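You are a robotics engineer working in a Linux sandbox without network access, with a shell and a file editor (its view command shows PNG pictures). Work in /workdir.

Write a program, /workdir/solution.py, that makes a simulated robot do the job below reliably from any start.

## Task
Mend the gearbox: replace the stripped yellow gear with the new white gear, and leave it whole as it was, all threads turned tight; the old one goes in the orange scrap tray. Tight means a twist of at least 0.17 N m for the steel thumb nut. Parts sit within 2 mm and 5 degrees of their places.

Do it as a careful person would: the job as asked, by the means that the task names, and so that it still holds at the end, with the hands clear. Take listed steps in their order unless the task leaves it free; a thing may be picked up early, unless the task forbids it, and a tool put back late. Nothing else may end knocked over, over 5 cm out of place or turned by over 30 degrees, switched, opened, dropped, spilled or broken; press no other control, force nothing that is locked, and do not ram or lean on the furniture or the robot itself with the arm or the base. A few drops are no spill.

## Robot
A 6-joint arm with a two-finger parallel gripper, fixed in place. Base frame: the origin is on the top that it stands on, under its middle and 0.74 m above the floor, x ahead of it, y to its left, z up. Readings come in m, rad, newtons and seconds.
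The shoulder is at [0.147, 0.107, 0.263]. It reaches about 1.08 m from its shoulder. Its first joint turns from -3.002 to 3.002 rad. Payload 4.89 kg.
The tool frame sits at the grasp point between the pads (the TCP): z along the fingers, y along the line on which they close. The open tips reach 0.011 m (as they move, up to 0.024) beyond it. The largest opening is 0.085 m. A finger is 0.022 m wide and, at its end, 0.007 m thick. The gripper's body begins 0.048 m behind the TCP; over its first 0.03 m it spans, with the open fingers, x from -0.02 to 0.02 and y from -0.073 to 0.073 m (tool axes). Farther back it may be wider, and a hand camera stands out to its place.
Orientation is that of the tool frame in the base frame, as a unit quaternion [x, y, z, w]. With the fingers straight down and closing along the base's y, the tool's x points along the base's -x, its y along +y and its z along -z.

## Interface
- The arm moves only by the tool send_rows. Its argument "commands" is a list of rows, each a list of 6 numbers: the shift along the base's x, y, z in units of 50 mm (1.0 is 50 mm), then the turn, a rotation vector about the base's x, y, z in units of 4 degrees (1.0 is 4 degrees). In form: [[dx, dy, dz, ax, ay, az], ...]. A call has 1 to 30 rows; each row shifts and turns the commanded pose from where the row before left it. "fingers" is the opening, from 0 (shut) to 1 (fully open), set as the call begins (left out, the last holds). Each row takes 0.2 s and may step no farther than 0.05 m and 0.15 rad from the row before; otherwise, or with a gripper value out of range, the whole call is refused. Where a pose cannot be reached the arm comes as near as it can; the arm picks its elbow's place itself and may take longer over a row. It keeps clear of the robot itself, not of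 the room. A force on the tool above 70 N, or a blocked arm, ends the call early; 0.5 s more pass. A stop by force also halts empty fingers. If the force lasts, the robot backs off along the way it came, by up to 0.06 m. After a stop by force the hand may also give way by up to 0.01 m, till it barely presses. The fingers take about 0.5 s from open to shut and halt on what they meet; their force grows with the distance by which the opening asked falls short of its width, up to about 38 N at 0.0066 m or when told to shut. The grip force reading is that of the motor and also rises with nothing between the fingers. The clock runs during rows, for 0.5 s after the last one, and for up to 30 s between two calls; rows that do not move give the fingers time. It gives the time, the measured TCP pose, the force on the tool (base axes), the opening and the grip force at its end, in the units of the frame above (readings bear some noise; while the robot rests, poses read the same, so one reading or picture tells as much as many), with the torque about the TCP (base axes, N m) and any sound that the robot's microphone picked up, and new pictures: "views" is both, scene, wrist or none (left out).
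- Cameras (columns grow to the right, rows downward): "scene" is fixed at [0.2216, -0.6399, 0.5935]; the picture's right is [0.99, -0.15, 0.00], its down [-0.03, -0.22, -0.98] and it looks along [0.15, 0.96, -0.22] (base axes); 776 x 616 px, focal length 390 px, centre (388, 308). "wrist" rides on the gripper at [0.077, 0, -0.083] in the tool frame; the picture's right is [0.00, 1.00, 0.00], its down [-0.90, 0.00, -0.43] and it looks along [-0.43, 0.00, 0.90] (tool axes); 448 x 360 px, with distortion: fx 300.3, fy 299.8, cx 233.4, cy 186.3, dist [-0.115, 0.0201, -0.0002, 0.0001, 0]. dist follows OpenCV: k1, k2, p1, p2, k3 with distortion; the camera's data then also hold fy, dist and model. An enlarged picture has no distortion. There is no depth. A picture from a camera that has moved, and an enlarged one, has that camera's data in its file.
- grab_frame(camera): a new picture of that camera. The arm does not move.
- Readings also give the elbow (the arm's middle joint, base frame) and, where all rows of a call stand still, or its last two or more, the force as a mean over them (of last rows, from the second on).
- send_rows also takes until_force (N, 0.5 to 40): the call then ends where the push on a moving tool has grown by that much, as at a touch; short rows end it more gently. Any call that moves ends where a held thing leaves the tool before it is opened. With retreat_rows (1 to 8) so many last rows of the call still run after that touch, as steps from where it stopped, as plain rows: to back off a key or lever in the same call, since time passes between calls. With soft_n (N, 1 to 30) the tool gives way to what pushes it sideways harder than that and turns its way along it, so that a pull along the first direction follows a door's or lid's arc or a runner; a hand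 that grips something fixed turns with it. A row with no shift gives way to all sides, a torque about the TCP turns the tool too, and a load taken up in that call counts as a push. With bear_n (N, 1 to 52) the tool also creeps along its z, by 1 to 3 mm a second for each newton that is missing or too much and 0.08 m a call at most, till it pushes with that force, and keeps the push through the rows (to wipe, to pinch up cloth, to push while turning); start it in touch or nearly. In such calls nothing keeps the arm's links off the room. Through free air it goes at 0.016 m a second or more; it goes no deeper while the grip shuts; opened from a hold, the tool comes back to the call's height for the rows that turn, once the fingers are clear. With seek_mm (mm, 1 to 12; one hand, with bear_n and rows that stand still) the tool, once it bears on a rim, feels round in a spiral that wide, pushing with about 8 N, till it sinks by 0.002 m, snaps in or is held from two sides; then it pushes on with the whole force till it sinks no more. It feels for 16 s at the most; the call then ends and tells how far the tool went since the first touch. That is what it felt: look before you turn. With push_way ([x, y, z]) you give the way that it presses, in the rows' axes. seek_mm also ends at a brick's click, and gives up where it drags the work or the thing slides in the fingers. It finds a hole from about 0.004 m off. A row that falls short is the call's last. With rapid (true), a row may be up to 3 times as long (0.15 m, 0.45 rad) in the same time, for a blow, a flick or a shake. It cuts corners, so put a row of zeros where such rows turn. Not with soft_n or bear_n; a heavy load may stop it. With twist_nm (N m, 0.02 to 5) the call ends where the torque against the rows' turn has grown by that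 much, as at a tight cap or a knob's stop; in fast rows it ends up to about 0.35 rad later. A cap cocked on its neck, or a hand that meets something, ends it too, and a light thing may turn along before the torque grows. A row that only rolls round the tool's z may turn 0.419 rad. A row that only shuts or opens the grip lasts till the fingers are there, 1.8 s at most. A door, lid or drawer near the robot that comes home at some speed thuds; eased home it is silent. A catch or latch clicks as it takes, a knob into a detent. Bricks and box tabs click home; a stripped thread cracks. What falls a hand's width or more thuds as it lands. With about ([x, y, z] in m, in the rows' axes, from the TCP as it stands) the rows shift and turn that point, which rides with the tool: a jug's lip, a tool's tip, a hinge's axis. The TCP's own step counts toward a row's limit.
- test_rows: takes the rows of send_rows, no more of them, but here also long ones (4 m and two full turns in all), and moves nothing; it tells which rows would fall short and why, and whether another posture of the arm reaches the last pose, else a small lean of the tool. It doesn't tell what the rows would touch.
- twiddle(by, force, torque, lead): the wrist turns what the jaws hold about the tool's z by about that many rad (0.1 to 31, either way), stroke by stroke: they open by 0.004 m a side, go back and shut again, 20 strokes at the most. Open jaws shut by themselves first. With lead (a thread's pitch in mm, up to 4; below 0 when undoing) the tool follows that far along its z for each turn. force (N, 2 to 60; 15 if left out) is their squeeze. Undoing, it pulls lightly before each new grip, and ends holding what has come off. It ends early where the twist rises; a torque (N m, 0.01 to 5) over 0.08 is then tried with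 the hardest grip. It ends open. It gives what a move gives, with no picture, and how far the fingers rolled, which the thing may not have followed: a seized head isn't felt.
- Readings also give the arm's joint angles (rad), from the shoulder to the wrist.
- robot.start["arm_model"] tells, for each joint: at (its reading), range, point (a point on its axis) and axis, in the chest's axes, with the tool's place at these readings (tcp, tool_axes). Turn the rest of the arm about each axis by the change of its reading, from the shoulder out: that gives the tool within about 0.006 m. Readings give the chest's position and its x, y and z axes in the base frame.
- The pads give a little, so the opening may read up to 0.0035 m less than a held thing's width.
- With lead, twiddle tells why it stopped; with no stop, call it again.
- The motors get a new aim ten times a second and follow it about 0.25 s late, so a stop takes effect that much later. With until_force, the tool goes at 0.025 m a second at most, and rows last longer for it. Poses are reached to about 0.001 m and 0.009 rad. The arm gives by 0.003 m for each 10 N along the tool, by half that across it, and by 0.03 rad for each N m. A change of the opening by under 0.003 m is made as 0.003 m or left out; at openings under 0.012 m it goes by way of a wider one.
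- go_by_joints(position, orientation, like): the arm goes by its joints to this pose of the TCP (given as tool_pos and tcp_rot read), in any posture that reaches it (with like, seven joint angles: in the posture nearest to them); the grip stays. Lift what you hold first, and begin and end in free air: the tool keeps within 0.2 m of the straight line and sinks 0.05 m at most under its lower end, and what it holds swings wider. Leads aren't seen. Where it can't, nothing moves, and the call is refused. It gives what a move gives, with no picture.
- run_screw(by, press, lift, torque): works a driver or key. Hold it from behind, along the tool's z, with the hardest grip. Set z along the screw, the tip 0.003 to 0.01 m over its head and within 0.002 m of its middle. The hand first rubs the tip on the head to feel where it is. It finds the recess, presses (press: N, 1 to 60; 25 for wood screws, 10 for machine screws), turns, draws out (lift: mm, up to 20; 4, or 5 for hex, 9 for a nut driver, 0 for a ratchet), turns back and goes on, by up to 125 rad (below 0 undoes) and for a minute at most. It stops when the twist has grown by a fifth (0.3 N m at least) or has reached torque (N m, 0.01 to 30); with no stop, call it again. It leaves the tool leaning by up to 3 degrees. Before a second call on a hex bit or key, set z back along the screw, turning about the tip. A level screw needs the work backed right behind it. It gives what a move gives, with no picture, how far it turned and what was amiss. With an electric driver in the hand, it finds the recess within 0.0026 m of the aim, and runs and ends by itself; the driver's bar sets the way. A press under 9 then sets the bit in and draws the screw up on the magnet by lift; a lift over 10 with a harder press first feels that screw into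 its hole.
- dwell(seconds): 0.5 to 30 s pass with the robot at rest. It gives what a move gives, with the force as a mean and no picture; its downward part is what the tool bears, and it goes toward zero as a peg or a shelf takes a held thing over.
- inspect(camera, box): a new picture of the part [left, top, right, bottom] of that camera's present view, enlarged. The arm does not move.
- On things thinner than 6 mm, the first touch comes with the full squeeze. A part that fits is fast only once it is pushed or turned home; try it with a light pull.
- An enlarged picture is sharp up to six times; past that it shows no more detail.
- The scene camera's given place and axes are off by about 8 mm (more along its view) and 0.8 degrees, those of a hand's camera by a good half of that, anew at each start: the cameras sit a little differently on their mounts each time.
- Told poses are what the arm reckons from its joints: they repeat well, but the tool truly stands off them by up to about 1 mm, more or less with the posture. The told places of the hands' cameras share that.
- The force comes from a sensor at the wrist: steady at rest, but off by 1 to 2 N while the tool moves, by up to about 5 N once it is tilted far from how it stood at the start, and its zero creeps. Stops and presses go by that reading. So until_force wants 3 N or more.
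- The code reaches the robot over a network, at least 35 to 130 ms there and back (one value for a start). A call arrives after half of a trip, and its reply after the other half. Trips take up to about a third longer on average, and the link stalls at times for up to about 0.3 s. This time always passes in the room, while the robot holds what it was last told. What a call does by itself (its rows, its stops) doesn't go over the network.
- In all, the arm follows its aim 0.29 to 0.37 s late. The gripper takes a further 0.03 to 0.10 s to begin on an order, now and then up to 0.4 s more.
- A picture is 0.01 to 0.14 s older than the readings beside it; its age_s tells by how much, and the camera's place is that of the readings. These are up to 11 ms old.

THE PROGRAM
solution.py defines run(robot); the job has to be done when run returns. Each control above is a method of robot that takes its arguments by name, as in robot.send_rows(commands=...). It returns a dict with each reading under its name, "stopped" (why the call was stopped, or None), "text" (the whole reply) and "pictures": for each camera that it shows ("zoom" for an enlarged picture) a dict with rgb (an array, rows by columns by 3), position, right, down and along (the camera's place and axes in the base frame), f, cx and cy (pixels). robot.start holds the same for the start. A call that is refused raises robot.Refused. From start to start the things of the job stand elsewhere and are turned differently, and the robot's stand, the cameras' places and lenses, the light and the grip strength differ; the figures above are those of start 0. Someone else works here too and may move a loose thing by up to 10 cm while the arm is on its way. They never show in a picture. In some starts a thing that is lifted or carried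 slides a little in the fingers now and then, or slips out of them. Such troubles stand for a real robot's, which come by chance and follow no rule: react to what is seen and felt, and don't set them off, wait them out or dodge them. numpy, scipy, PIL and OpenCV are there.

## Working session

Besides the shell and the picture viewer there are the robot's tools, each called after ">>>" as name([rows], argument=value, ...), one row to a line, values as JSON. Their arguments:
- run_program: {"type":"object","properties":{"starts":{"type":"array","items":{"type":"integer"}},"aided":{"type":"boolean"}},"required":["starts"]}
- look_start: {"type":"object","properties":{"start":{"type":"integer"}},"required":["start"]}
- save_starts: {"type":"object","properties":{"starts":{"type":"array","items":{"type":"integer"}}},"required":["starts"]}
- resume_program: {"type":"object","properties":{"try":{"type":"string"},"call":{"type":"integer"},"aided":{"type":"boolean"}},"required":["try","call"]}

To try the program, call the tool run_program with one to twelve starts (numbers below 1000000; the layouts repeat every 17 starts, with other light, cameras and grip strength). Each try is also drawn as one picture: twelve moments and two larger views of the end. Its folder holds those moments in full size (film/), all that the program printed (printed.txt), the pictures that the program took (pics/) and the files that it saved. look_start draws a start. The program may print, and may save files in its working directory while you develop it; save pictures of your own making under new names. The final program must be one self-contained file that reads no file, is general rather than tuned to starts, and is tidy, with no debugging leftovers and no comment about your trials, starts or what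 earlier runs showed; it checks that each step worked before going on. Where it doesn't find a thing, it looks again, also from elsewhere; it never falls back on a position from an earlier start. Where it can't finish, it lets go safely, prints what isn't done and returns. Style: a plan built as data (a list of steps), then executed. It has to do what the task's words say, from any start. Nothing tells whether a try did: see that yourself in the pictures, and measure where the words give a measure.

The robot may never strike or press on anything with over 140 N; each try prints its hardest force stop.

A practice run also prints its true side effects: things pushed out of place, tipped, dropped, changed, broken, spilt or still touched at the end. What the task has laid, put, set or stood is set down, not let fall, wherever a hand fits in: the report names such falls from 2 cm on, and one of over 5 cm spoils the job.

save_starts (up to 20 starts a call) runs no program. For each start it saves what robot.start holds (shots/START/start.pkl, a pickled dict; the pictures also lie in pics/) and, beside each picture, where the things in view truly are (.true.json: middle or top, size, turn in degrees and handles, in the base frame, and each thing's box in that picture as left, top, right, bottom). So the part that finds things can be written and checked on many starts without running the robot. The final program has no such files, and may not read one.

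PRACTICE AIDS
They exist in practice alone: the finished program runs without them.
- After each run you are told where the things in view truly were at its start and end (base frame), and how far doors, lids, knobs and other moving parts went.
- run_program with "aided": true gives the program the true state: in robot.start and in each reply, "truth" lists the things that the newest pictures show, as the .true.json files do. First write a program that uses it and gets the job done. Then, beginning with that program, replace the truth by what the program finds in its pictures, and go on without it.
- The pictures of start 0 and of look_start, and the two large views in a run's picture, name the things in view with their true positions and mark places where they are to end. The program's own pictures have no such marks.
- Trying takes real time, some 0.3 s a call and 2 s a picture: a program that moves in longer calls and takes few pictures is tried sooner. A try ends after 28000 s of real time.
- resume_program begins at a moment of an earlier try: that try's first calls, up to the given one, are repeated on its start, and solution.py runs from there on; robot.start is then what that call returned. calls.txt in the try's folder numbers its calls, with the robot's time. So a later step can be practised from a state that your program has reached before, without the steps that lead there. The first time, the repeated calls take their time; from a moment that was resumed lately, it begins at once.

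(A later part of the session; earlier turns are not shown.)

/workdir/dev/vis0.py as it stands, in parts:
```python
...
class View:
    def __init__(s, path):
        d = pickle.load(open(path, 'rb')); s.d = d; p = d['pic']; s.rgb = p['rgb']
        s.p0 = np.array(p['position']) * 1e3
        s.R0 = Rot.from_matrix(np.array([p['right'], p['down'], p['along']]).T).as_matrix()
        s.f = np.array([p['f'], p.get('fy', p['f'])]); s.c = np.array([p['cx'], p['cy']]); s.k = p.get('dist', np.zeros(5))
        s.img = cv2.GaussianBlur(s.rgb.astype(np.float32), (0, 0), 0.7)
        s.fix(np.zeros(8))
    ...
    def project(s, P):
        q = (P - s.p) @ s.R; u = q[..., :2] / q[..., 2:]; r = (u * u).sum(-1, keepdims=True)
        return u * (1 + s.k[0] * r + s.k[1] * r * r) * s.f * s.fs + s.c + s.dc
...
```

```bash
cd /workdir; cat dev/mont.py; ls runs/008_start1 runs/006_start0 runs/009_start6 shots/0 shots/0/* | head -300; cat shots/0/pics/*scene*.true.json | head -80
```

```text
import sys
from PIL import Image, ImageDraw
out, cols, scale = sys.argv[1], int(sys.argv[2]), float(sys.argv[3])
fs = sys.argv[4:]
ims = [Image.open(f).convert('RGB') for f in fs]
w = int(max(i.width for i in ims) * scale); h = int(max(i.height for i in ims) * scale)
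W = Image.new('RGB', (w * cols, h * ((len(ims) + cols - 1) // cols)))
for k, (im, f) in enumerate(zip(ims, fs)):
    im = im.resize((int(im.width * scale), int(im.height * scale)), Image.LANCZOS)
    ImageDraw.Draw(im).text((3, 3), '/'.join(f.split('/')[-2:]), fill=(255, 255, 0))
    W.paste(im, ((k % cols) * w, (k // cols) * h))
W.save(out)
shots/0/start.pkl

runs/006_start0:
alu0.pkl
alu0.png
alu0z.pkl
alu0z.png
alu_hand.pkl
alu_hand.png
alu_handz.pkl
alu_handz.png
bare0.pkl
bare0.png
bare0z.pkl
bare0z.png
bare1.pkl
bare1.png
bare1z.pkl
bare1z.png
bare2.pkl
bare2.png
bare2z.pkl
bare2z.png
bare3.pkl
bare3.png
bare3z.pkl
bare3z.png
bare4.pkl
bare4.png
bare4z.pkl
bare4z.png
bare5.pkl
bare5.png
bare5z.pkl
bare5z.png
black0.pkl
black0.png
black0z.pkl
black0z.png
black_hand.pkl
black_hand.png
black_handz.pkl
black_handz.png
calls.txt
cover0.pkl
cover0.png
cover_hand.pkl
cover_hand.png
cover_handz.pkl
cover_handz.png
film
film.png
nut0_hand.pkl
nut0_hand.png
nut0_handz.pkl
nut0_handz.png
nut1_hand.pkl
nut1_hand.png
nut1_handz.pkl
nut1_handz.png
pics
printed.txt
solution.py
steel0.pkl
steel0.png
steel0z.pkl
steel0z.png
steel_hand.pkl
steel_hand.png
steel_handz.pkl
steel_handz.png
yellow0.pkl
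yellow0.png
yellow0z.pkl
yellow0z.png
yellow_hand.pkl
yellow_hand.png
yellow_handz.pkl
yellow_handz.png

runs/008_start1:
cal0.pkl
cal0.png
cal1.pkl
cal1.png
cal2.pkl
cal2.png
cal3.pkl
cal3.png
cal3z.pkl
cal3z.png
cal4.pkl
cal4.png
cal4z.pkl
cal4z.png
cal5.pkl
cal5.png
cal5z.pkl
cal5z.png
cal6.pkl
cal6.png
cal6z.pkl
cal6z.png
cal7.pkl
cal7.png
cal7z.pkl
cal7z.png
cal8.pkl
cal8.png
cal8z.pkl
cal8z.png
calls.txt
film
film.png
pics
printed.txt
solution.py
white0.pkl
white0.png
white0z.pkl
white0z.png
white1.pkl
white1.png
white1z.pkl
white1z.png
white2.pkl
white2.png
white2z.pkl
white2z.png

runs/009_start6:
001_disc_hand.pkl
001_disc_hand.png
002_disc_hand.pkl
002_disc_hand.png
003_nut0_hand.pkl
003_nut0_hand.png
004_nut0_hand.pkl
004_nut0_hand.png
005_nut1_hand.pkl
005_nut1_hand.png
006_nut1_hand.pkl
006_nut1_hand.png
007_cover_hand.pkl
007_cover_hand.png
008_cover_hand.pkl
008_cover_hand.png
009_steel_hand.pkl
009_steel_hand.png
010_steel_hand.pkl
010_steel_hand.png
011_alu_hand.pkl
011_alu_hand.png
012_alu_hand.pkl
012_alu_hand.png
013_black_hand.pkl
013_black_hand.png
014_black_hand.pkl
014_black_hand.png
015_yellow_hand.pkl
015_yellow_hand.png
016_yellow_hand.pkl
016_yellow_hand.png
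017_bare.pkl
017_bare.png
018_barez.pkl
018_barez.png
019_white_lying.pkl
019_white_lying.png
020_white_over.pkl
020_white_over.png
021_white_overz.pkl
021_white_overz.png
022_white_hand.pkl
022_white_hand.png
023_white_placed.pkl
023_white_placed.png
024_black_lying.pkl
024_black_lying.png
025_black_over.pkl
025_black_over.png
026_black_overz.pkl
026_black_overz.png
027_black_hand.pkl
027_black_hand.png
028_black_placed.pkl
028_black_placed.png
029_alu_lying.pkl
029_alu_lying.png
030_alu_over.pkl
030_alu_over.png
031_alu_overz.pkl
031_alu_overz.png
032_alu_hand.pkl
032_alu_hand.png
033_alu_placed.pkl
033_alu_placed.png
034_steel_lying.pkl
034_steel_lying.png
035_steel_over.pkl
035_steel_over.png
036_steel_overz.pkl
036_steel_overz.png
037_steel_hand.pkl
037_steel_hand.png
038_steel_placed.pkl
038_steel_placed.png
039_cover_lying.pkl
039_cover_lying.png
040_cover_over.pkl
040_cover_over.png
041_cover_overz.pkl
041_cover_overz.png
042_cover_hand.pkl
042_cover_hand.png
043_cover_placed.pkl
043_cover_placed.png
044_nut0_lying.pkl
044_nut0_lying.png
045_nut0_over.pkl
045_nut0_over.png
046_nut0_overz.pkl
046_nut0_overz.png
047_nut0_hand.pkl
047_nut0_hand.png
048_nut0_placed.pkl
048_nut0_placed.png
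049_nut1_lying.pkl
049_nut1_lying.png
050_nut1_over.pkl
050_nut1_over.png
051_nut1_overz.pkl
051_nut1_overz.png
052_nut1_hand.pkl
052_nut1_hand.png
053_nut1_placed.pkl
053_nut1_placed.png
054_disc_lying.pkl
054_disc_lying.png
055_disc_over.pkl
055_disc_over.png
056_disc_overz.pkl
056_disc_overz.png
057_disc_hand.pkl
057_disc_hand.png
058_disc_placed.pkl
058_disc_placed.png
calls.txt
film
film.png
pics
printed.txt
solution.py

shots/0:
pics
start.pkl

shots/0/pics:
000_scene.json
000_scene.png
000_scene.true.json
000_wrist.json
000_wrist.png
000_wrist.true.json
{"time_s": 0.0, "things": [{"name": "new white gear", "centre": [0.695, 0.044, 0.017], "size": [0.047, 0.047, 0.018], "yaw": 160.0, "tilt": 0, "foot_top_z": [0.008, 0.026], "box": [547, 486, 572, 505]}, {"name": "black gear", "centre": [0.564, 0.095, 0.059], "size": [0.045, 0.045, 0.018], "yaw": 0.0, "tilt": 0, "foot_top_z": [0.05, 0.068], "box": [486, 467, 505, 478]}, {"name": "aluminium gear", "centre": [0.534, 0.095, 0.068], "size": [0.043, 0.043, 0.018], "yaw": 0.0, "tilt": 0, "foot_top_z": [0.059, 0.077], "box": [470, 465, 491, 475]}, {"name": "steel output gear", "centre": [0.564, 0.095, 0.082], "size": [0.039, 0.039, 0.027], "yaw": 0.0, "tilt": 0, "foot_top_z": [0.068, 0.095], "box": [486, 452, 504, 470]}, {"name": "blue gear cover", "centre": [0.545, 0.095, 0.082], "size": [0.148, 0.03, 0.008], "yaw": 0.0, "tilt": 0, "foot_top_z": [0.078, 0.086], "box": [451, 451, 521, 468]}, {"name": "red output disc", "centre": [0.564, 0.095, 0.092], "size": [0.034, 0.034, 0.009], "yaw": 0.0, "tilt": 0, "foot_top_z": [0.087, 0.096], "box": [486, 448, 502, 461]}, {"name": "steel thumb nut", "centre": [0.485, 0.095, 0.093], "size": [0.024, 0.024, 0.014], "yaw": 0.0, "tilt": 0, "foot_top_z": [0.086, 0.1], "box": [453, 451, 465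, 462]}, {"name": "steel thumb nut", "centre": [0.605, 0.095, 0.093], "size": [0.024, 0.024, 0.014], "yaw": 0.0, "tilt": 0, "foot_top_z": [0.086, 0.1], "box": [506, 446, 518, 457]}, {"name": "stripped yellow gear", "centre": [0.534, 0.095, 0.05], "size": [0.047, 0.047, 0.018], "yaw": 0.0, "tilt": 0, "foot_top_z": [0.041, 0.059], "box": [468, 469, 492, 483]}, {"name": "gear scrap", "top": [0.305, 0.165, 0.012], "size": [0.104, 0.094], "yaw": 0.0}, {"name": "gearbox housing", "centre": [0.545, 0.095, 0.053], "size": [0.192, 0.084, 0.089], "yaw": 0.0, "tilt": 0, "foot_top_z": [0.008, 0.097], "box": [437, 458, 534, 506]}, {"name": "green work board", "centre": [0.545, 0.075, 0.009], "size": [0.62, 0.32, 0.017], "yaw": 0.0, "tilt": 0, "foot_top_z": [0.0, 0.017], "box": [342, 442, 676, 583]}]}
```

View /workdir/start0/pics/000_scene.png

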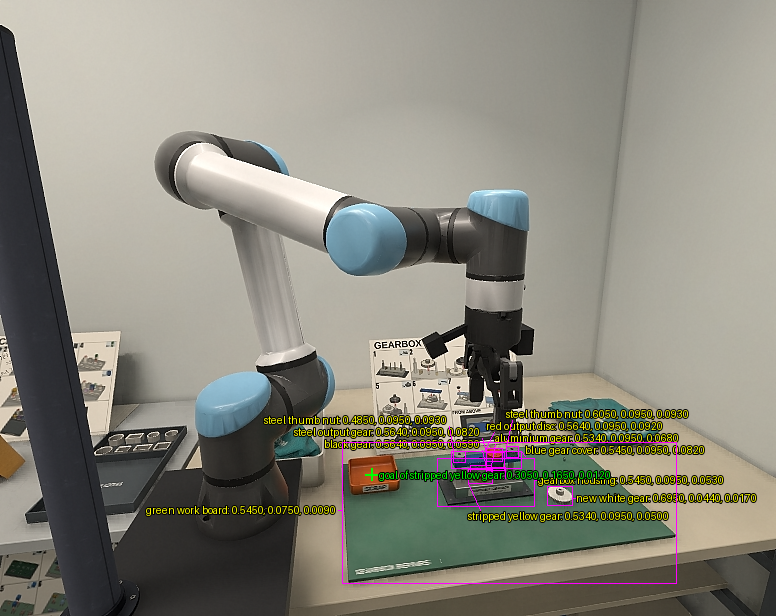

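```bash
cd /workdir; python dev/mont.py v/a.png 4 0.9 runs/008_start1/cal{0,1,2,3,4,5,6,7,8}.png runs/008_start1/cal{3,5,7}z.png; python dev/mont.py v/b.png 4 0.9 runs/006_start0/bare{0,1,2,3,4,5}.png runs/006_start0/bare{0,1,2,3,4,5}z.png
```

```text
(no output)
```

View /workdir/v/a.png

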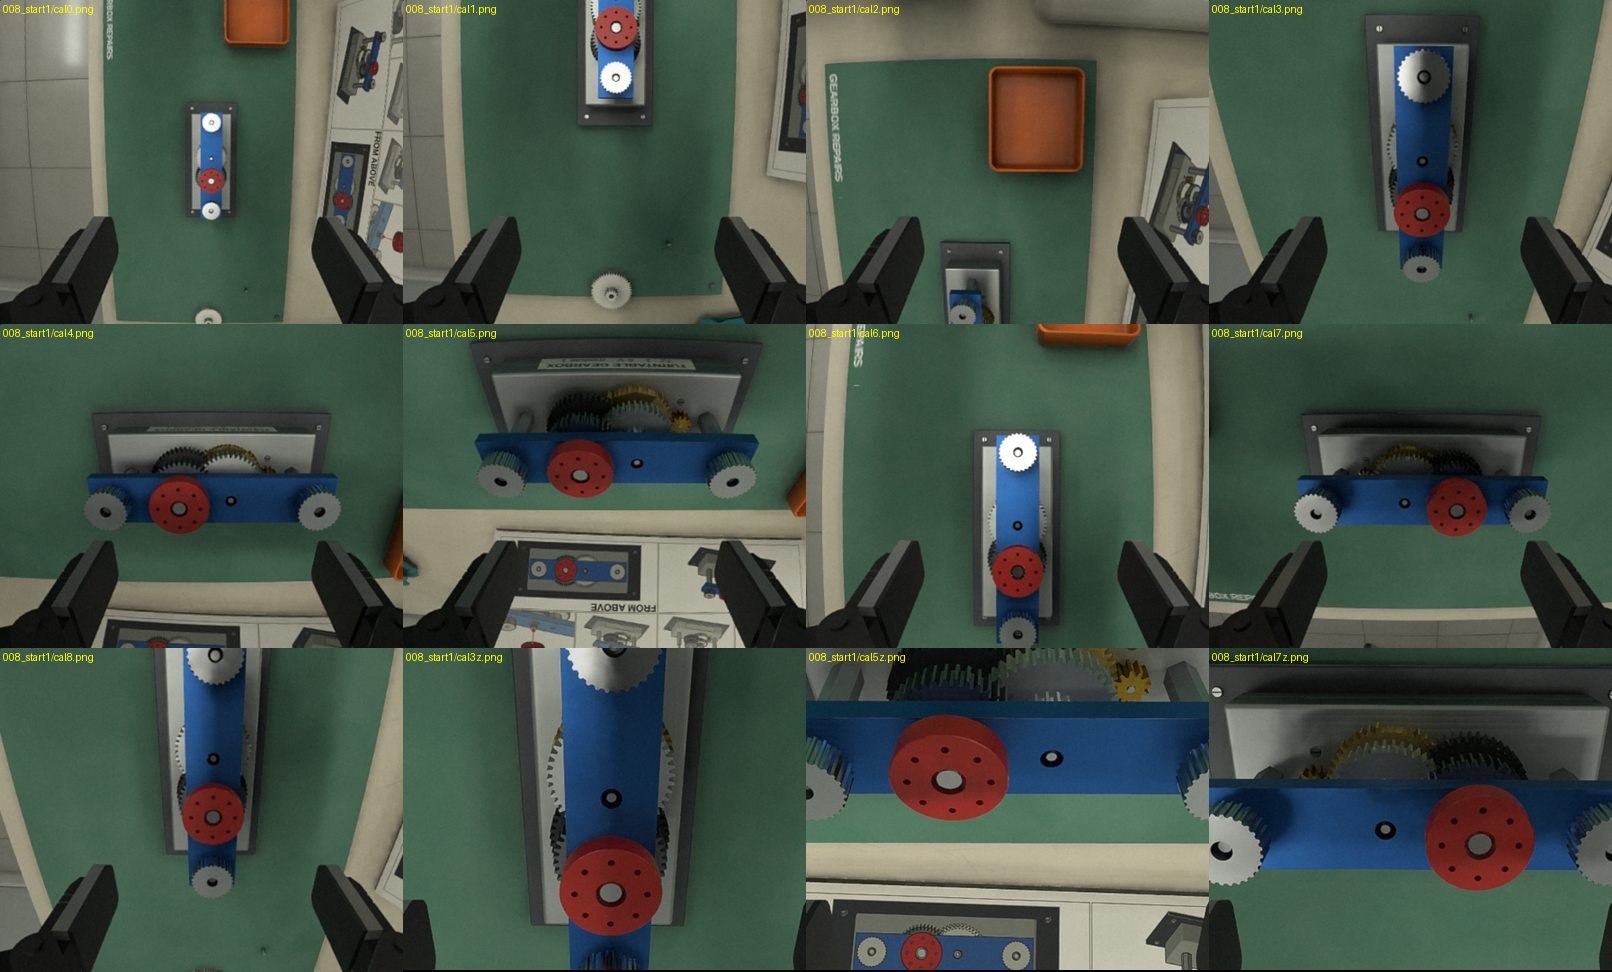

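View /workdir/v/b.png

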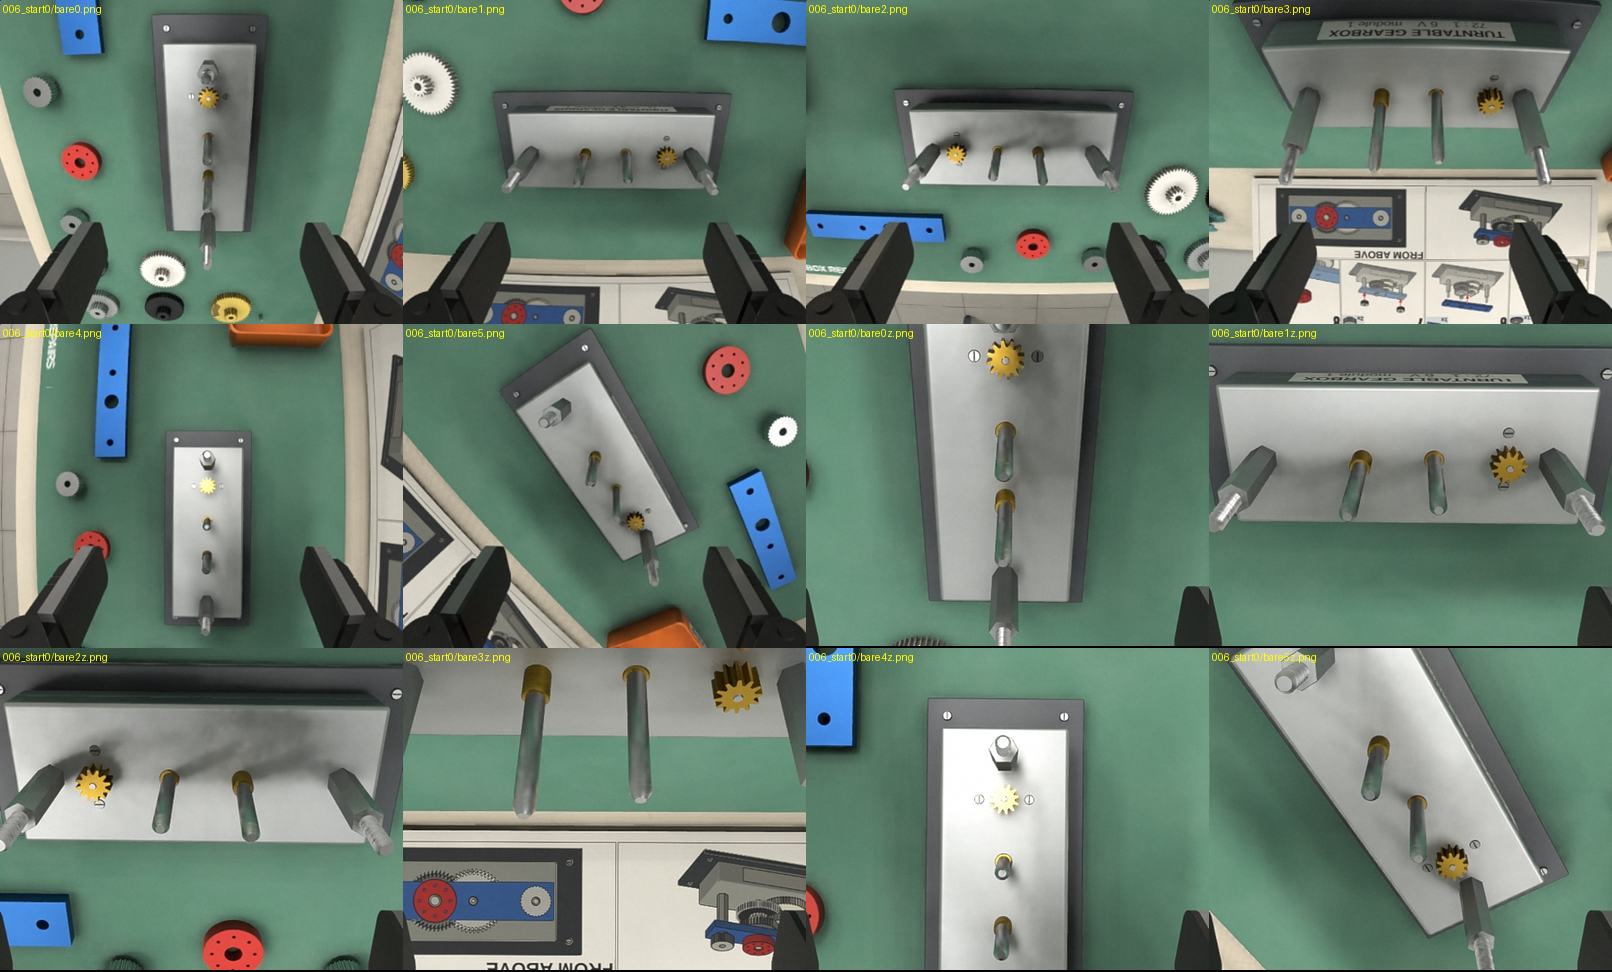

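```bash
mkdir -p /workdir/src; cd /workdir; cat > src/p0_head.py <<'EOF'
"""Mend the gearbox: strip it down, swap the yellow gear for the white one, build it up again.

Lengths are in millimetres and angles in radians; a pose is a 4 x 4 matrix in the base frame.
"""
from collections import namedtuple

import cv2
import numpy as np
from scipy.optimize import least_squares
from scipy.spatial.transform import Rotation

UP = np.array([0.0, 0.0, 1.0])


# ---------------------------------------------------------------- poses

def pose(place=(0, 0, 0), turn=(0, 0, 0)):
    """The pose with this origin and this rotation vector."""
    matrix = np.eye(4)
    matrix[:3, :3] = Rotation.from_rotvec(turn).as_matrix()
    matrix[:3, 3] = place
    return matrix


def level(x=0.0, y=0.0, z=0.0, yaw=0.0):
    return pose((x, y, z), (0, 0, yaw))


def inverse(matrix):
    return np.linalg.inv(matrix)


def mapped(matrix, points):
    return np.asarray(points, float) @ matrix[:3, :3].T + matrix[:3, 3]


def yaw_of(matrix):
    return np.arctan2(matrix[1, 0], matrix[0, 0])


def tilt_of(matrix):
    return np.arccos(np.clip(matrix[2, 2], -1, 1))


def wrapped(angle, period=2 * np.pi):
    return (angle + period / 2) % period - period / 2


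def apart(one, other):
    """The level distance between the origins of two poses."""
    return np.linalg.norm(one[:2, 3] - other[:2, 3])

EOF
cat > dev/common.py <<'EOF'
import sys, pickle, glob, importlib.util, numpy as np, cv2
np.set_printoptions(suppress=True, precision=2, linewidth=170)
def load_src(*names):
    g = {}
    for f in sorted(glob.glob('/workdir/src/p*.py')):
        if not names or any(n in f for n in names): exec(compile(open(f).read(), f, 'exec'), g)
    return g
def save(name, ims, cols=2):
    h = max(i.shape[0] for i in ims); w = max(i.shape[1] for i in ims)
    W = np.zeros((h * ((len(ims) + cols - 1) // cols), w * cols, 3), np.uint8)
    for k, im in enumerate(ims): W[k // cols * h:k // cols * h + im.shape[0], k % cols * w:k % cols * w + im.shape[1]] = im
    cv2.imwrite('/workdir/v/' + name, W[..., ::-1])
def draw(v, P, scale=2, col=(255, 255, 0), im=None, text=None):
    if im is None: im = cv2.resize(v.rgb, None, fx=scale, fy=scale, interpolation=cv2.INTER_CUBIC)
    if len(P):
      for u in (v.project(P) + .5) * scale - .5:
        if np.abs(u).max() < 5000: cv2.circle(im, tuple(int(round(x * 8)) for x in u), 7, col, -1, cv2.LINE_AA, 3)
    if text: cv2.putText(im, text, (4, 14), 0, .45, (255, 255, 0), 1, cv2.LINE_AA)
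    return im
EOF
python dev/mont.py v/a.png 4 0.9 runs/006_start0/{steel,alu,black,yellow}0z.png runs/006_start0/{steel,alu,black,nut0}_handz.png runs/009_start6/0{19,24,29,34,39,44,54,57}*.png
```

```text
(no output)
```

View /workdir/v/a.png

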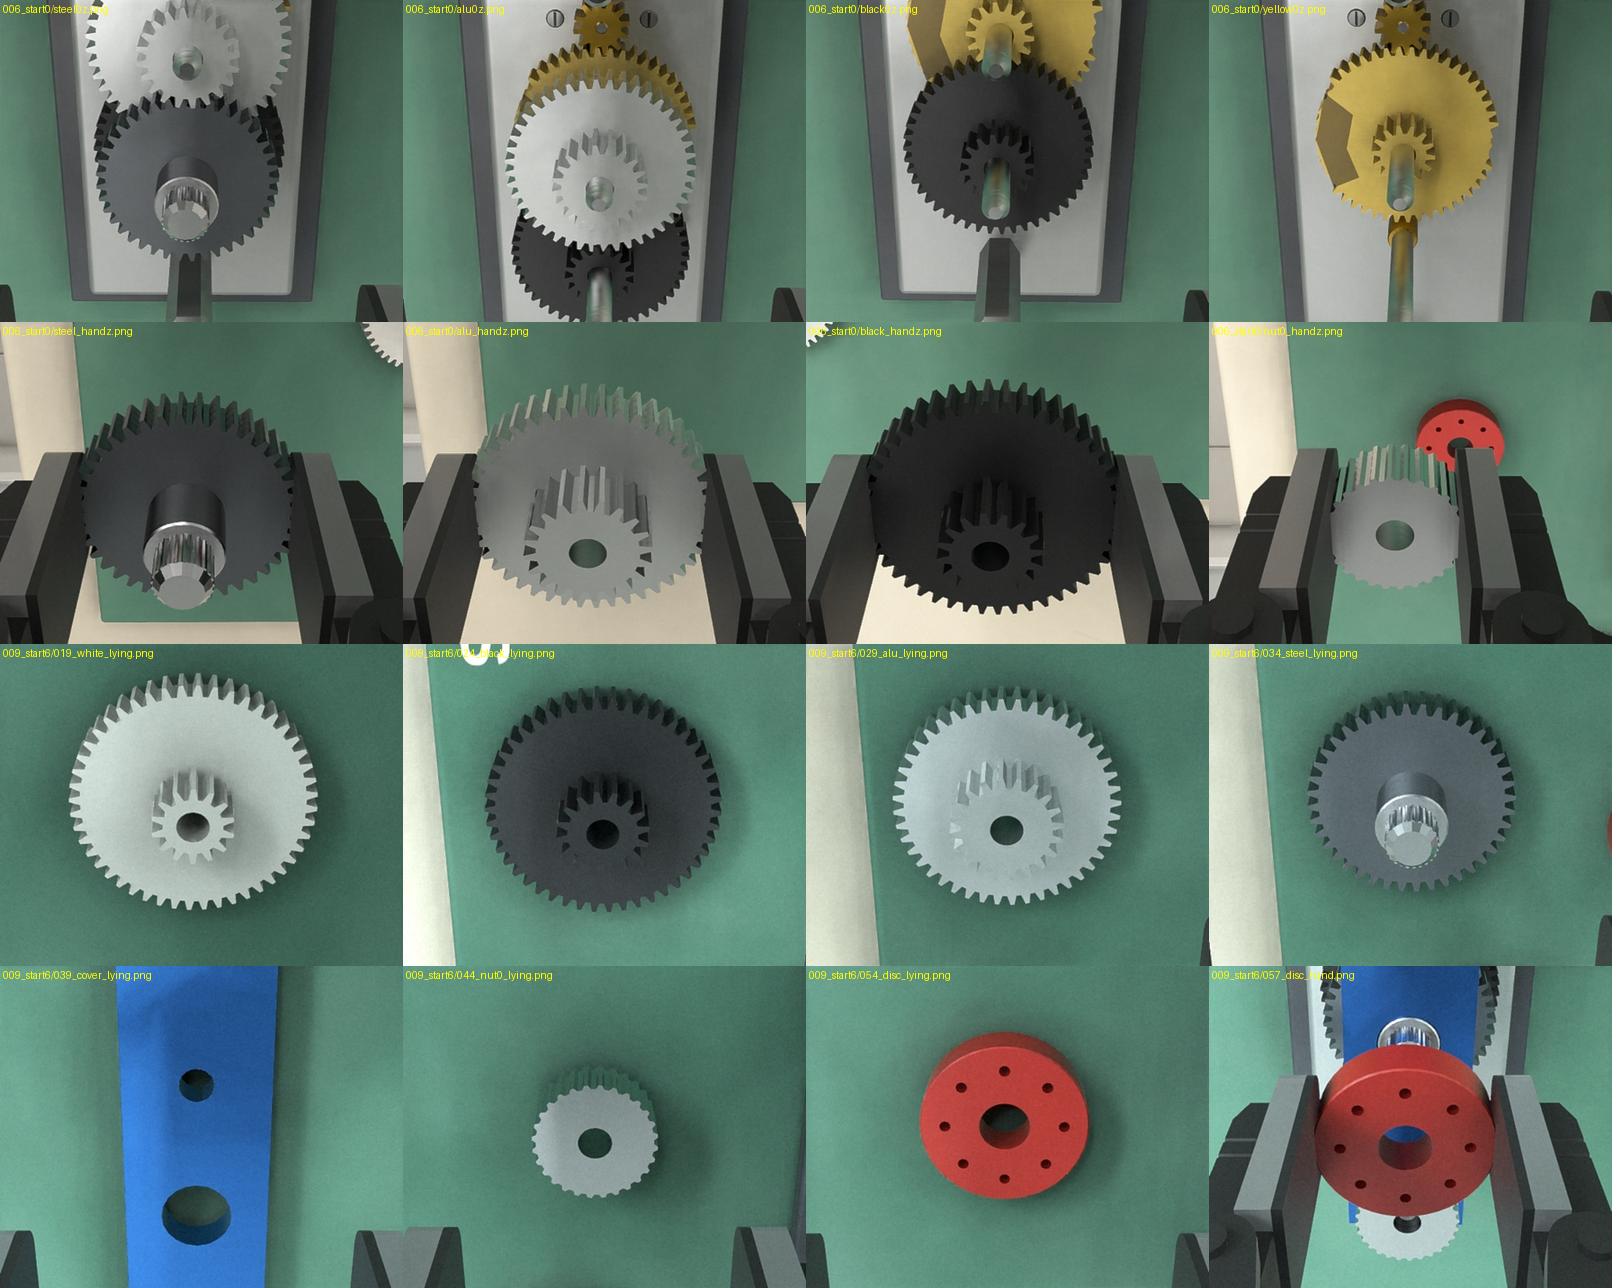

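```bash
cd /workdir; cat > src/p1_shapes.py <<'EOF'

# ---------------------------------------------------------------- what things look like

# edges: rows of x, y, z and the heading of the edge's normal; period: the turn after which it looks the same
Shape = namedtuple('Shape', 'edges solids period')
# an upright box, or the cylinder inside it
Solid = namedtuple('Solid', 'middle half round')


def block(x, y, low, high, half_x, half_y):
    return Solid(np.array([x, y, (low + high) / 2]), np.array([half_x, half_y, (high - low) / 2]), False)


def drum(x, low, high, radius):
    return block(x, 0, low, high, radius, radius)._replace(round=True)


def polar(radius, angle, z, heading, x=0.0, y=0.0):
    return np.column_stack(np.broadcast_arrays(x + radius * np.cos(angle), y + radius * np.sin(angle), z, heading))


def ring(z, radius, x=0.0, y=0.0):
    angle = np.linspace(0, 2 * np.pi, max(8, int(6 * radius)), endpoint=False)
    return polar(radius, angle, z, angle, x, y)


def oblong(z, half_x, half_y):
    along, across = (np.linspace(3 - half, half - 3, int(half)) for half in (half_x, half_y))
    sides = [(along, side * half_y, z, np.pi / 2) for side in (-1, 1)]
    sides += [(side * half_x, across, z, 0.0) for side in (-1, 1)]
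    return np.vstack([np.column_stack(np.broadcast_arrays(*side)) for side in sides])


def teeth(z, count):
    """The tips and flanks of a gear of module 1."""
    angle = np.arange(count) * 2 * np.pi / count
    rows = [polar(count / 2 + 1, angle, z, angle)]
    for rise in (-0.5, 0.3):
        radius = count / 2 + rise
        for side in (-1, 1):
            flank = angle + side * (0.75 - 0.35 * rise) / radius
            rows.append(polar(radius, flank, z, angle + side * 1.23))
    return np.vstack(rows)

EOF
cat > src/p2_vision.py <<'EOF'

# ---------------------------------------------------------------- seeing

def edge_flow(image):
    """Each pixel's edge direction as the cosine and sine of twice its angle, fading out where there is no edge."""
    smooth = cv2.GaussianBlur(image, (0, 0), 0.8)
    right, down = (cv2.Sobel(smooth, cv2.CV_32F, *order, scale=0.125) for order in ((1, 0), (0, 1)))
    power = (right ** 2 + down ** 2).sum(2, keepdims=True)
    flow = np.dstack([(right ** 2 - down ** 2).sum(2), 2 * (right * down).sum(2)])
    return flow / (power + np.float32(4 + 6 * np.percentile(power, 30)))


def sample(image, pixels):
    pixels = pixels.astype(np.float32)
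    return cv2.remap(image, pixels[..., 0], pixels[..., 1], cv2.INTER_CUBIC, borderMode=cv2.BORDER_REPLICATE)


def hidden(points, eye, bodies):
    """Which points the eye can't see for the bodies, given as pairs of a pose and its solids."""
    covered = np.zeros(len(points), bool)
    for place, solids in bodies:
        start = mapped(inverse(place), points)
        way = mapped(inverse(place), eye) - start + 1e-6
        way /= np.linalg.norm(way, axis=1, keepdims=True)
        for solid in solids:
            offset = start - solid.middle
            faces = np.stack([(side * solid.half - offset) / way for side in (-1, 1)])
            enter, leave = np.maximum(faces.min(0).max(1), 0), faces.max(0).min(1)
            if solid.round:
                slope = (way[:, :2] ** 2).sum(1)
                nearest = -(offset[:, :2] * way[:, :2]).sum(1) / slope
                outside = ((offset[:, :2] ** 2).sum(1) - solid.half[0] ** 2) / slope
                span = np.sqrt(np.maximum(nearest ** 2 - outside, 0))
                enter, leave = np.maximum(enter, nearest - span), np.minimum(leave, nearest + span)
            covered |= leave - enter > 0.5
    return covered


class View:
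    """A picture with its camera. The mount is the camera's true pose within the told one."""

    def __init__(self, picture, mount, bodies=()):
        axes = np.array([picture['right'], picture['down'], picture['along']]).T
        self.told = pose(1000 * np.array(picture['position']), Rotation.from_matrix(axes).as_rotvec())
        self.mount = mount
        self.bodies = list(bodies)
        self.rgb = np.asarray(picture['rgb'])
        self.size = np.array(self.rgb.shape[1::-1])
        self.focal = np.array([picture['f'], picture.get('fy', picture['f'])])
        self.centre = np.array([picture['cx'], picture['cy']]) - 0.5
        self.bend = np.array(picture.get('dist', np.zeros(5)), float)
        self.image = cv2.GaussianBlur(self.rgb.astype(np.float32), (0, 0), 0.6)
        self.flow = edge_flow(self.rgb.astype(np.float32))

    @property
    def frame(self):
        return self.told @ self.mount

    def project(self, points):
        local = mapped(inverse(self.frame), points)
        flat = local[..., :2] / np.maximum(local[..., 2:], 1.0)
        square = np.minimum((flat ** 2).sum(-1, keepdims=True), 2.0)
        return flat * (1 + self.bend[0] * square + self.bend[1] * square ** 2) * self.focal + self.centre

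    def on_level(self, pixels, z):
        """The points of height z that these pixels show."""
        lens = np.array([[self.focal[0], 0, self.centre[0]], [0, self.focal[1], self.centre[1]], [0, 0, 1]])
        flat = cv2.undistortPoints(np.array(pixels, float).reshape(-1, 1, 2), lens, self.bend)[:, 0]
        rays = np.column_stack([flat, np.ones(len(flat))]) @ self.frame[:3, :3].T
        return self.frame[:3, 3] + rays * (z - self.frame[2, 3]) / np.minimum(rays[:, 2:], -1e-3)

    def shows(self, points, bodies=()):
        pixels = self.project(points)
        inside = ((pixels > 3) & (pixels < self.size - 4)).all(1)
        return inside & ~hidden(points, self.frame[:3, 3], self.bodies + list(bodies))

    def plan(self, place, z, cells, grain):
        """The picture as seen square on to the plane of height z in a pose, with its origin in the middle."""
        x, y = np.meshgrid(*[np.arange(-cells, cells + 1) * grain] * 2)
        pixels = self.project(mapped(place, np.dstack([x, y, np.full_like(x, z)])))
        stride = np.linalg.norm(pixels[cells, cells] - pixels[cells, cells + 1])
        return sample(cv2.GaussianBlur(self.image, (0, 0), min(0.4 * stride, 5)), pixels)

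    def outline(self, shape, place, bodies=()):
        """The edges of a shape that are in sight, and their normals in the picture."""
        edges = shape.edges[self.shows(mapped(place, shape.edges[:, :3]), [(place, shape.solids), *bodies])]
        points = edges[:, :3]
        ahead = points + polar(0.1, edges[:, 3] + np.pi / 2, 0, 0)[:, :3]
        along = self.project(mapped(place, ahead)) - self.project(mapped(place, points))
        return points, along[:, ::-1] * (1, -1) / np.linalg.norm(along, axis=1, keepdims=True)

    def agreement(self, shape, place, bodies=()):
        """How well the picture's edges follow a shape: near 0 by chance, 1 at best."""
        points, normals = self.outline(shape, place, bodies)
        if len(points) < 20:
            return 0.0
        flow = sample(self.flow, self.project(mapped(place, points))[None])[0]
        doubled = np.column_stack([normals[:, 0] ** 2 - normals[:, 1] ** 2, 2 * normals.prod(1)])
        return float((flow * doubled).sum(1).mean())

    def match(self, shape, place, span, bodies=()):
        """For each edge point in sight, the picture's edge within span pixels: point, pixel, normal and weight."""
        points, normals = self.outline(shape, place, bodies)
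        if not len(points):
            return points, normals, normals, np.zeros(0)
        pixels = self.project(mapped(place, points))
        steps = np.arange(-span - 1, span + 1.01, 0.5)
        line = pixels[:, None] + normals[:, None] * steps[:, None]
        profile = sum(sample(self.image, line + side * normals[:, None, ::-1] * (1, -1)) for side in (-0.7, 0, 0.7))
        slope, steps = np.linalg.norm(profile[:, 2:] - profile[:, :-2], axis=2) / 3, steps[1:-1]
        best = np.clip((slope * np.exp(-0.5 * (steps / span) ** 2)).argmax(1), 1, len(steps) - 2)
        before, peak, after = (slope[np.arange(len(points)), best + k] for k in (-1, 0, 1))
        offset = steps[best] + 0.5 * np.clip(0.5 * (before - after) / np.minimum(before - 2 * peak + after, -1e-6), -1, 1)
        return points, pixels + normals * offset[:, None], normals, np.clip((peak - 2) / 10, 0, 1)


def misfit(view, matches, place):
    points, pixels, normals, weights = matches
    return ((view.project(mapped(place, points)) - pixels) * normals).sum(1) * weights


def search(view, shape, guess, reach, yaws, grain, count=1):
    """Slide and turn a shape in the plane of its guessed pose; the best poses with their scores, best first."""
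    half = int(np.linalg.norm(shape.edges[:, :2], axis=1).max() / grain) + 1
    spread = int(reach / grain)
    heights = np.unique(shape.edges[:, 2])
    flows = [edge_flow(view.plan(guess, z, half + spread, grain)) for z in heights]
    scores = np.zeros((len(yaws), 2 * spread + 1, 2 * spread + 1), np.float32)
    for score, yaw in zip(scores, yaws):
        for z, flow in zip(heights, flows):
            edges = shape.edges[shape.edges[:, 2] == z]
            cells = np.rint(mapped(level(yaw=yaw), edges[:, :3]) / grain).astype(int) + half
            stamp = np.zeros((2 * half + 1, 2 * half + 1, 2), np.float32)
            np.add.at(stamp, (cells[:, 1], cells[:, 0]), polar(1, 2 * (edges[:, 3] + yaw), 0, 0)[:, :2])
            score += cv2.matchTemplate(flow, stamp, cv2.TM_CCORR) / len(shape.edges)
    best, turn, found = scores.max(0), scores.argmax(0), []
    for _ in range(count):
        row, column = np.unravel_index(best.argmax(), best.shape)
        shift = level((column - spread) * grain, (row - spread) * grain, 0, yaws[turn[row, column]])
        found.append((float(best[row, column]), guess @ shift))
        cv2.circle(best, (int(column), int(row)), int(10 / grain), -1, -1)
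    return found


FLAT = (10, 10, 0, 0, 0, 1)          # how far a fit may move x, y, z and turn about each of them
FREE = (10, 10, 5, 0.3, 0.3, 1)


def fit(views, shape, place, slack=FLAT, spans=(3, 2, 1.5), bodies=()):
    """The pose near this one at which the shape lies best on the edges of all views."""
    slack = np.array(slack, float)
    free = slack > 0

    def moved(values):
        change = np.zeros(6)
        change[free] = values * slack[free]
        return place @ pose(change[:3], change[3:])

    def errors(values):
        return np.concatenate([values] + [misfit(view, each, moved(values)) for view, each in zip(views, matches)])

    values = np.zeros(free.sum())
    for span in spans:
        matches = [view.match(shape, moved(values), span, bodies) for view in views]
        values = least_squares(errors, values, loss='cauchy', f_scale=span / 3, max_nfev=10).x
    return moved(values)

EOF
cat > dev/geo2.py <<'EOF'
from common import *
globals().update(load_src('p0','p1','p2'))
def V(path, mount=np.eye(4)):
    d = pickle.load(open(path,'rb')); v = View(d['pic'], mount); v.d = d; return v
def housing(g):
    E = [oblong(g['pz'], g['pa'], g['pb']), oblong(g['bz'], g['ba'], g['bb']), oblong(8, g['pa'], g['pb'])]
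    E += [ring(g['sz'], g['sr'], s*g['sx'], t*g['sy'])[:12] for s in (1,-1) for t in (1,-1)]
    S = [block(0,0,8,g['pz'],g['pa'],g['pb']), block(0,0,8,g['bz'],g['ba'],g['bb']), drum(-11,40,84,3.5), drum(19,40,86,4), drum(-60,40,78,6.5), drum(60,40,78,6.5), drum(-60,40,97,3.5), drum(60,40,97,3.5)]
    return Shape(np.vstack(E), S, np.pi)
g0 = dict(pz=15,pa=96,pb=42,bz=40,ba=76,bb=30,sx=86,sy=31,sz=16.5,sr=2.1)
if __name__ == '__main__':
    vs = [V(f'../runs/006_start0/bare{k}{z}.pkl') for k in range(6) for z in ('','z')]
    print([t for t in vs[0].d['truth'] if 'housing' in t['name']])
    t = [t for t in vs[0].d['truth'] if 'housing' in t['name']][0]
    H = level(t['centre'][0]*1e3, t['centre'][1]*1e3, 0, np.radians(t['yaw']))
    sh = housing(g0)
    ims = []
    for v in vs[::2]:
        s, p = search(v, sh, H, 15, np.radians([-2,-1,0,1,2]), 1.0)[0]
        print(s, p[:3,3], np.degrees(yaw_of(p)))
        ims.append(draw(v, mapped(p, v.outline(sh, p)[0]), 1.2))
    save('a.png', ims, 3)
EOF
cd dev; python geo2.py
```

```text
[{'name': 'gearbox housing', 'centre': [0.544, 0.095, 0.053], 'size': [0.192, 0.084, 0.089], 'yaw': 0.0, 'tilt': 0, 'foot_top_z': [0.008, 0.097]}]
0.644771158695221 [545.  94.   0.] 0.0
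0.5223796367645264 [545.  99.   0.] 0.0
0.5532003045082092 [542.  94.   0.] 0.0
0.2728550136089325 [544.  98.   0.] 0.0
0.6908184289932251 [546.  94.   0.] -1.0
0.7644557356834412 [545.  99.   0.] 0.0
```

View /workdir/v/a.png

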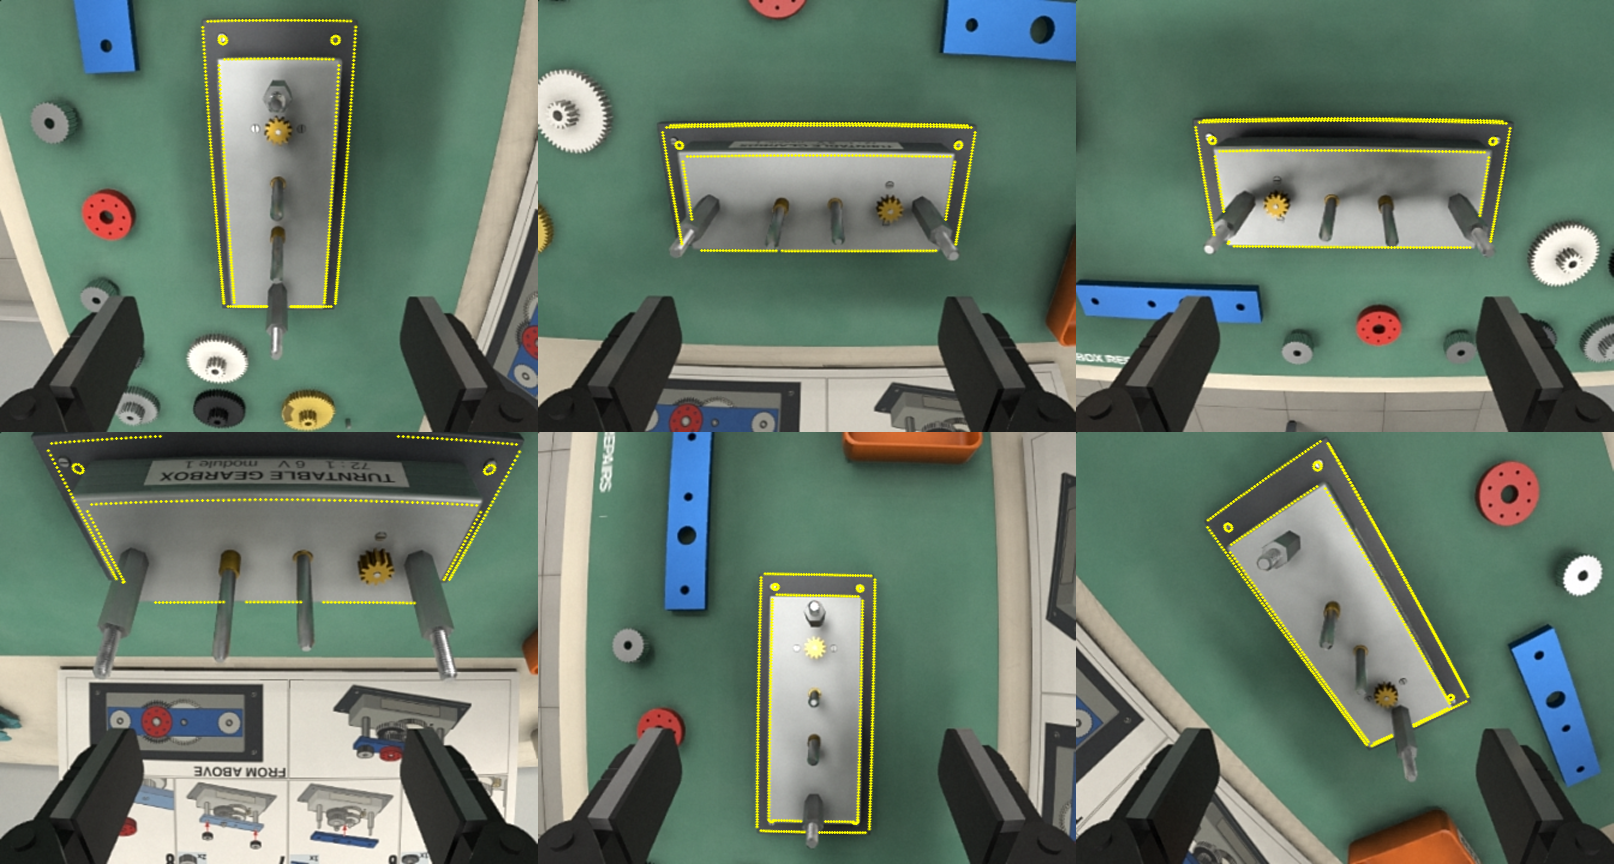

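```bash
cd /workdir/dev; cat > geo3.py <<'EOF'
from geo2 import *
import geo2
def ob(z,a,b,a0,b0):
    e = oblong(z,a0,b0); e[:,0]*=a/a0; e[:,1]*=b/b0; return e
def rg(z,r,x,y,r0):
    e = ring(z,r0); e[:,:2]*=r/r0; e[:,0]+=x; e[:,1]+=y; return e
def housing(g):
    E = [ob(g['pz'], g['pa'], g['pb'],96,42), ob(g['bz'], g['ba'], g['bb'],76,30), ob(g['z0'], g['pa'], g['pb'],96,42)]
    E += [rg(g['sz'], g['sr'], s*g['sx'], t*g['sy'],2.1) for s in (1,-1) for t in (1,-1)]
    E += [rg(g['mz'], g['mr'], g['mx'], t*g['my'],2.1) for t in (1,-1)]
    t = teeth(g['tz'], 12); t[:,0] += g['mx']; E += [t]
    S = [block(0,0,8,g['pz'],g['pa'],g['pb']), block(0,0,8,g['bz'],g['ba'],g['bb']), drum(-11,40,84,3.5), drum(19,40,86,4), drum(-60,40,78,6.5), drum(60,40,78,6.5), drum(-60,40,97,3.5), drum(60,40,97,3.5), drum(-41,40,g['tz'],6)]
    return Shape(np.vstack(E), S, np.pi)
g0 = dict(pz=15,pa=96,pb=42,bz=40,ba=77,bb=30,sx=88,sy=33,sz=15.5,sr=2.1,z0=8,mz=40.5,mr=2.1,mx=-41,my=10.5,tz=50)
keys=list(g0)
vs = [V(f'../runs/006_start0/bare{k}{z}.pkl') for k in range(6) for z in ('','z')]
H0 = level(544,95,0,0)
obs = [search(v, geo2.housing(geo2.g0), H0, 15, np.radians([-2,-1,0,1,2]), 1.0)[0][1] for v in vs[::2]]
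C = np.array([[-76,0,40],[76,0,40],[0,30,40],[0,-30,40.]])
px = [v.project(mapped(p, C)) for v,p in zip(vs[::2], obs)]
def setx(x):
    M = pose(x[:3], np.radians(x[3:6]))
    for v in vs: v.mount = M
    return H0 @ level(*x[6:9], np.radians(x[9]))
def r0(x):
    H = setx(x)
    return np.r_[np.concatenate([(v.project(mapped(H,C))-p).ravel() for v,p in zip(vs[::2],px)]), x[:3]/5, x[3:6]/.5, x[8]]
x = np.r_[least_squares(r0, np.zeros(10), loss='soft_l1').x, [g0[k] for k in keys]]; print(x[:10])
gp = x[10:].copy()
for it, span in enumerate((5,4,4,3,3,2,2,1.5,1.5)):
    H = setx(x); sh = housing(dict(zip(keys,x[10:])))
    M = [v.match(sh, H, span) for v in vs]
    idx = [np.where(v.shows(mapped(H, sh.edges[:,:3]), [(H, sh.solids)]))[0] for v in vs]
    def res(x):
        H = setx(x); E = housing(dict(zip(keys,x[10:]))).edges[:,:3]
        w = np.array([100 if k in ('pa','pb','z0') else (2 if it<2 else .1) for k in keys])
        return np.r_[np.concatenate([misfit(v,(E[i],)+m[1:],H) for v,m,i in zip(vs,M,idx)]), (x[10:]-gp)*w]
    s = least_squares(res, x, loss='cauchy', f_scale=span/4, max_nfev=8); x = s.x
    print(span, x[:10], np.median(np.abs(s.fun)))
print({k: round(float(a),2) for k,a in zip(keys,x[10:])})
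H = setx(x); sh = housing(dict(zip(keys,x[10:])))
pickle.dump(vs[0].mount, open('mount006.pkl','wb'))
save('a.png', [draw(v, mapped(H, v.outline(sh,H)[0][::2]), 1.7) for v in (vs[1],vs[3],vs[9],vs[11])], 2)
EOF
time python geo3.py
```

```text
[ 0.1  -1.24 -0.08  0.21  0.49 -0.67 -0.42  1.33 -0.78  0.74]
5 [ 3.02 -2.3   2.12  0.12 -0.18 -0.47  0.09  1.35 -0.87  0.06] 0.6571421996391018
4 [ 3.41 -3.5   3.09 -0.17 -0.27 -0.31  0.3   1.34  2.86 -0.17] 0.5008808903619724
4 [ 3.54 -4.27  3.39 -0.35 -0.3  -0.26  0.39  1.28  3.17 -0.22] 0.5127110219399615
3 [ 3.83 -4.69  3.51 -0.43 -0.38 -0.22  0.35  1.25  3.28 -0.26] 0.47625474503463117
3 [ 3.87 -4.79  3.56 -0.45 -0.39 -0.19  0.34  1.23  3.37 -0.3 ] 0.46849350119972516
2 [ 3.78 -4.65  3.7  -0.41 -0.37 -0.09  0.34  1.23  3.69 -0.39] 0.4187705842563331
2 [ 3.53 -4.31  3.72 -0.32 -0.3  -0.05  0.34  1.24  3.88 -0.42] 0.40953964733238085
1.5 [ 3.45 -3.88  3.69 -0.21 -0.28 -0.03  0.3   1.24  4.11 -0.44] 0.3746885758935464
1.5 [ 3.42 -3.59  3.68 -0.15 -0.28 -0.01  0.27  1.24  4.29 -0.46] 0.3715476259621652
{'pz': 8.0, 'pa': 96.73, 'pb': 42.0, 'bz': 32.78, 'ba': 76.29, 'bb': 30.63, 'sx': 87.18, 'sy': 31.46, 'sz': 9.43, 'sr': 2.04, 'z0': 8.0, 'mz': 32.85, 'mr': 2.36, 'mx': -41.5, 'my': 12.15, 'tz': 43.54}
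real	0m14.207s
user	0m14.458s
sys	0m0.255s
```

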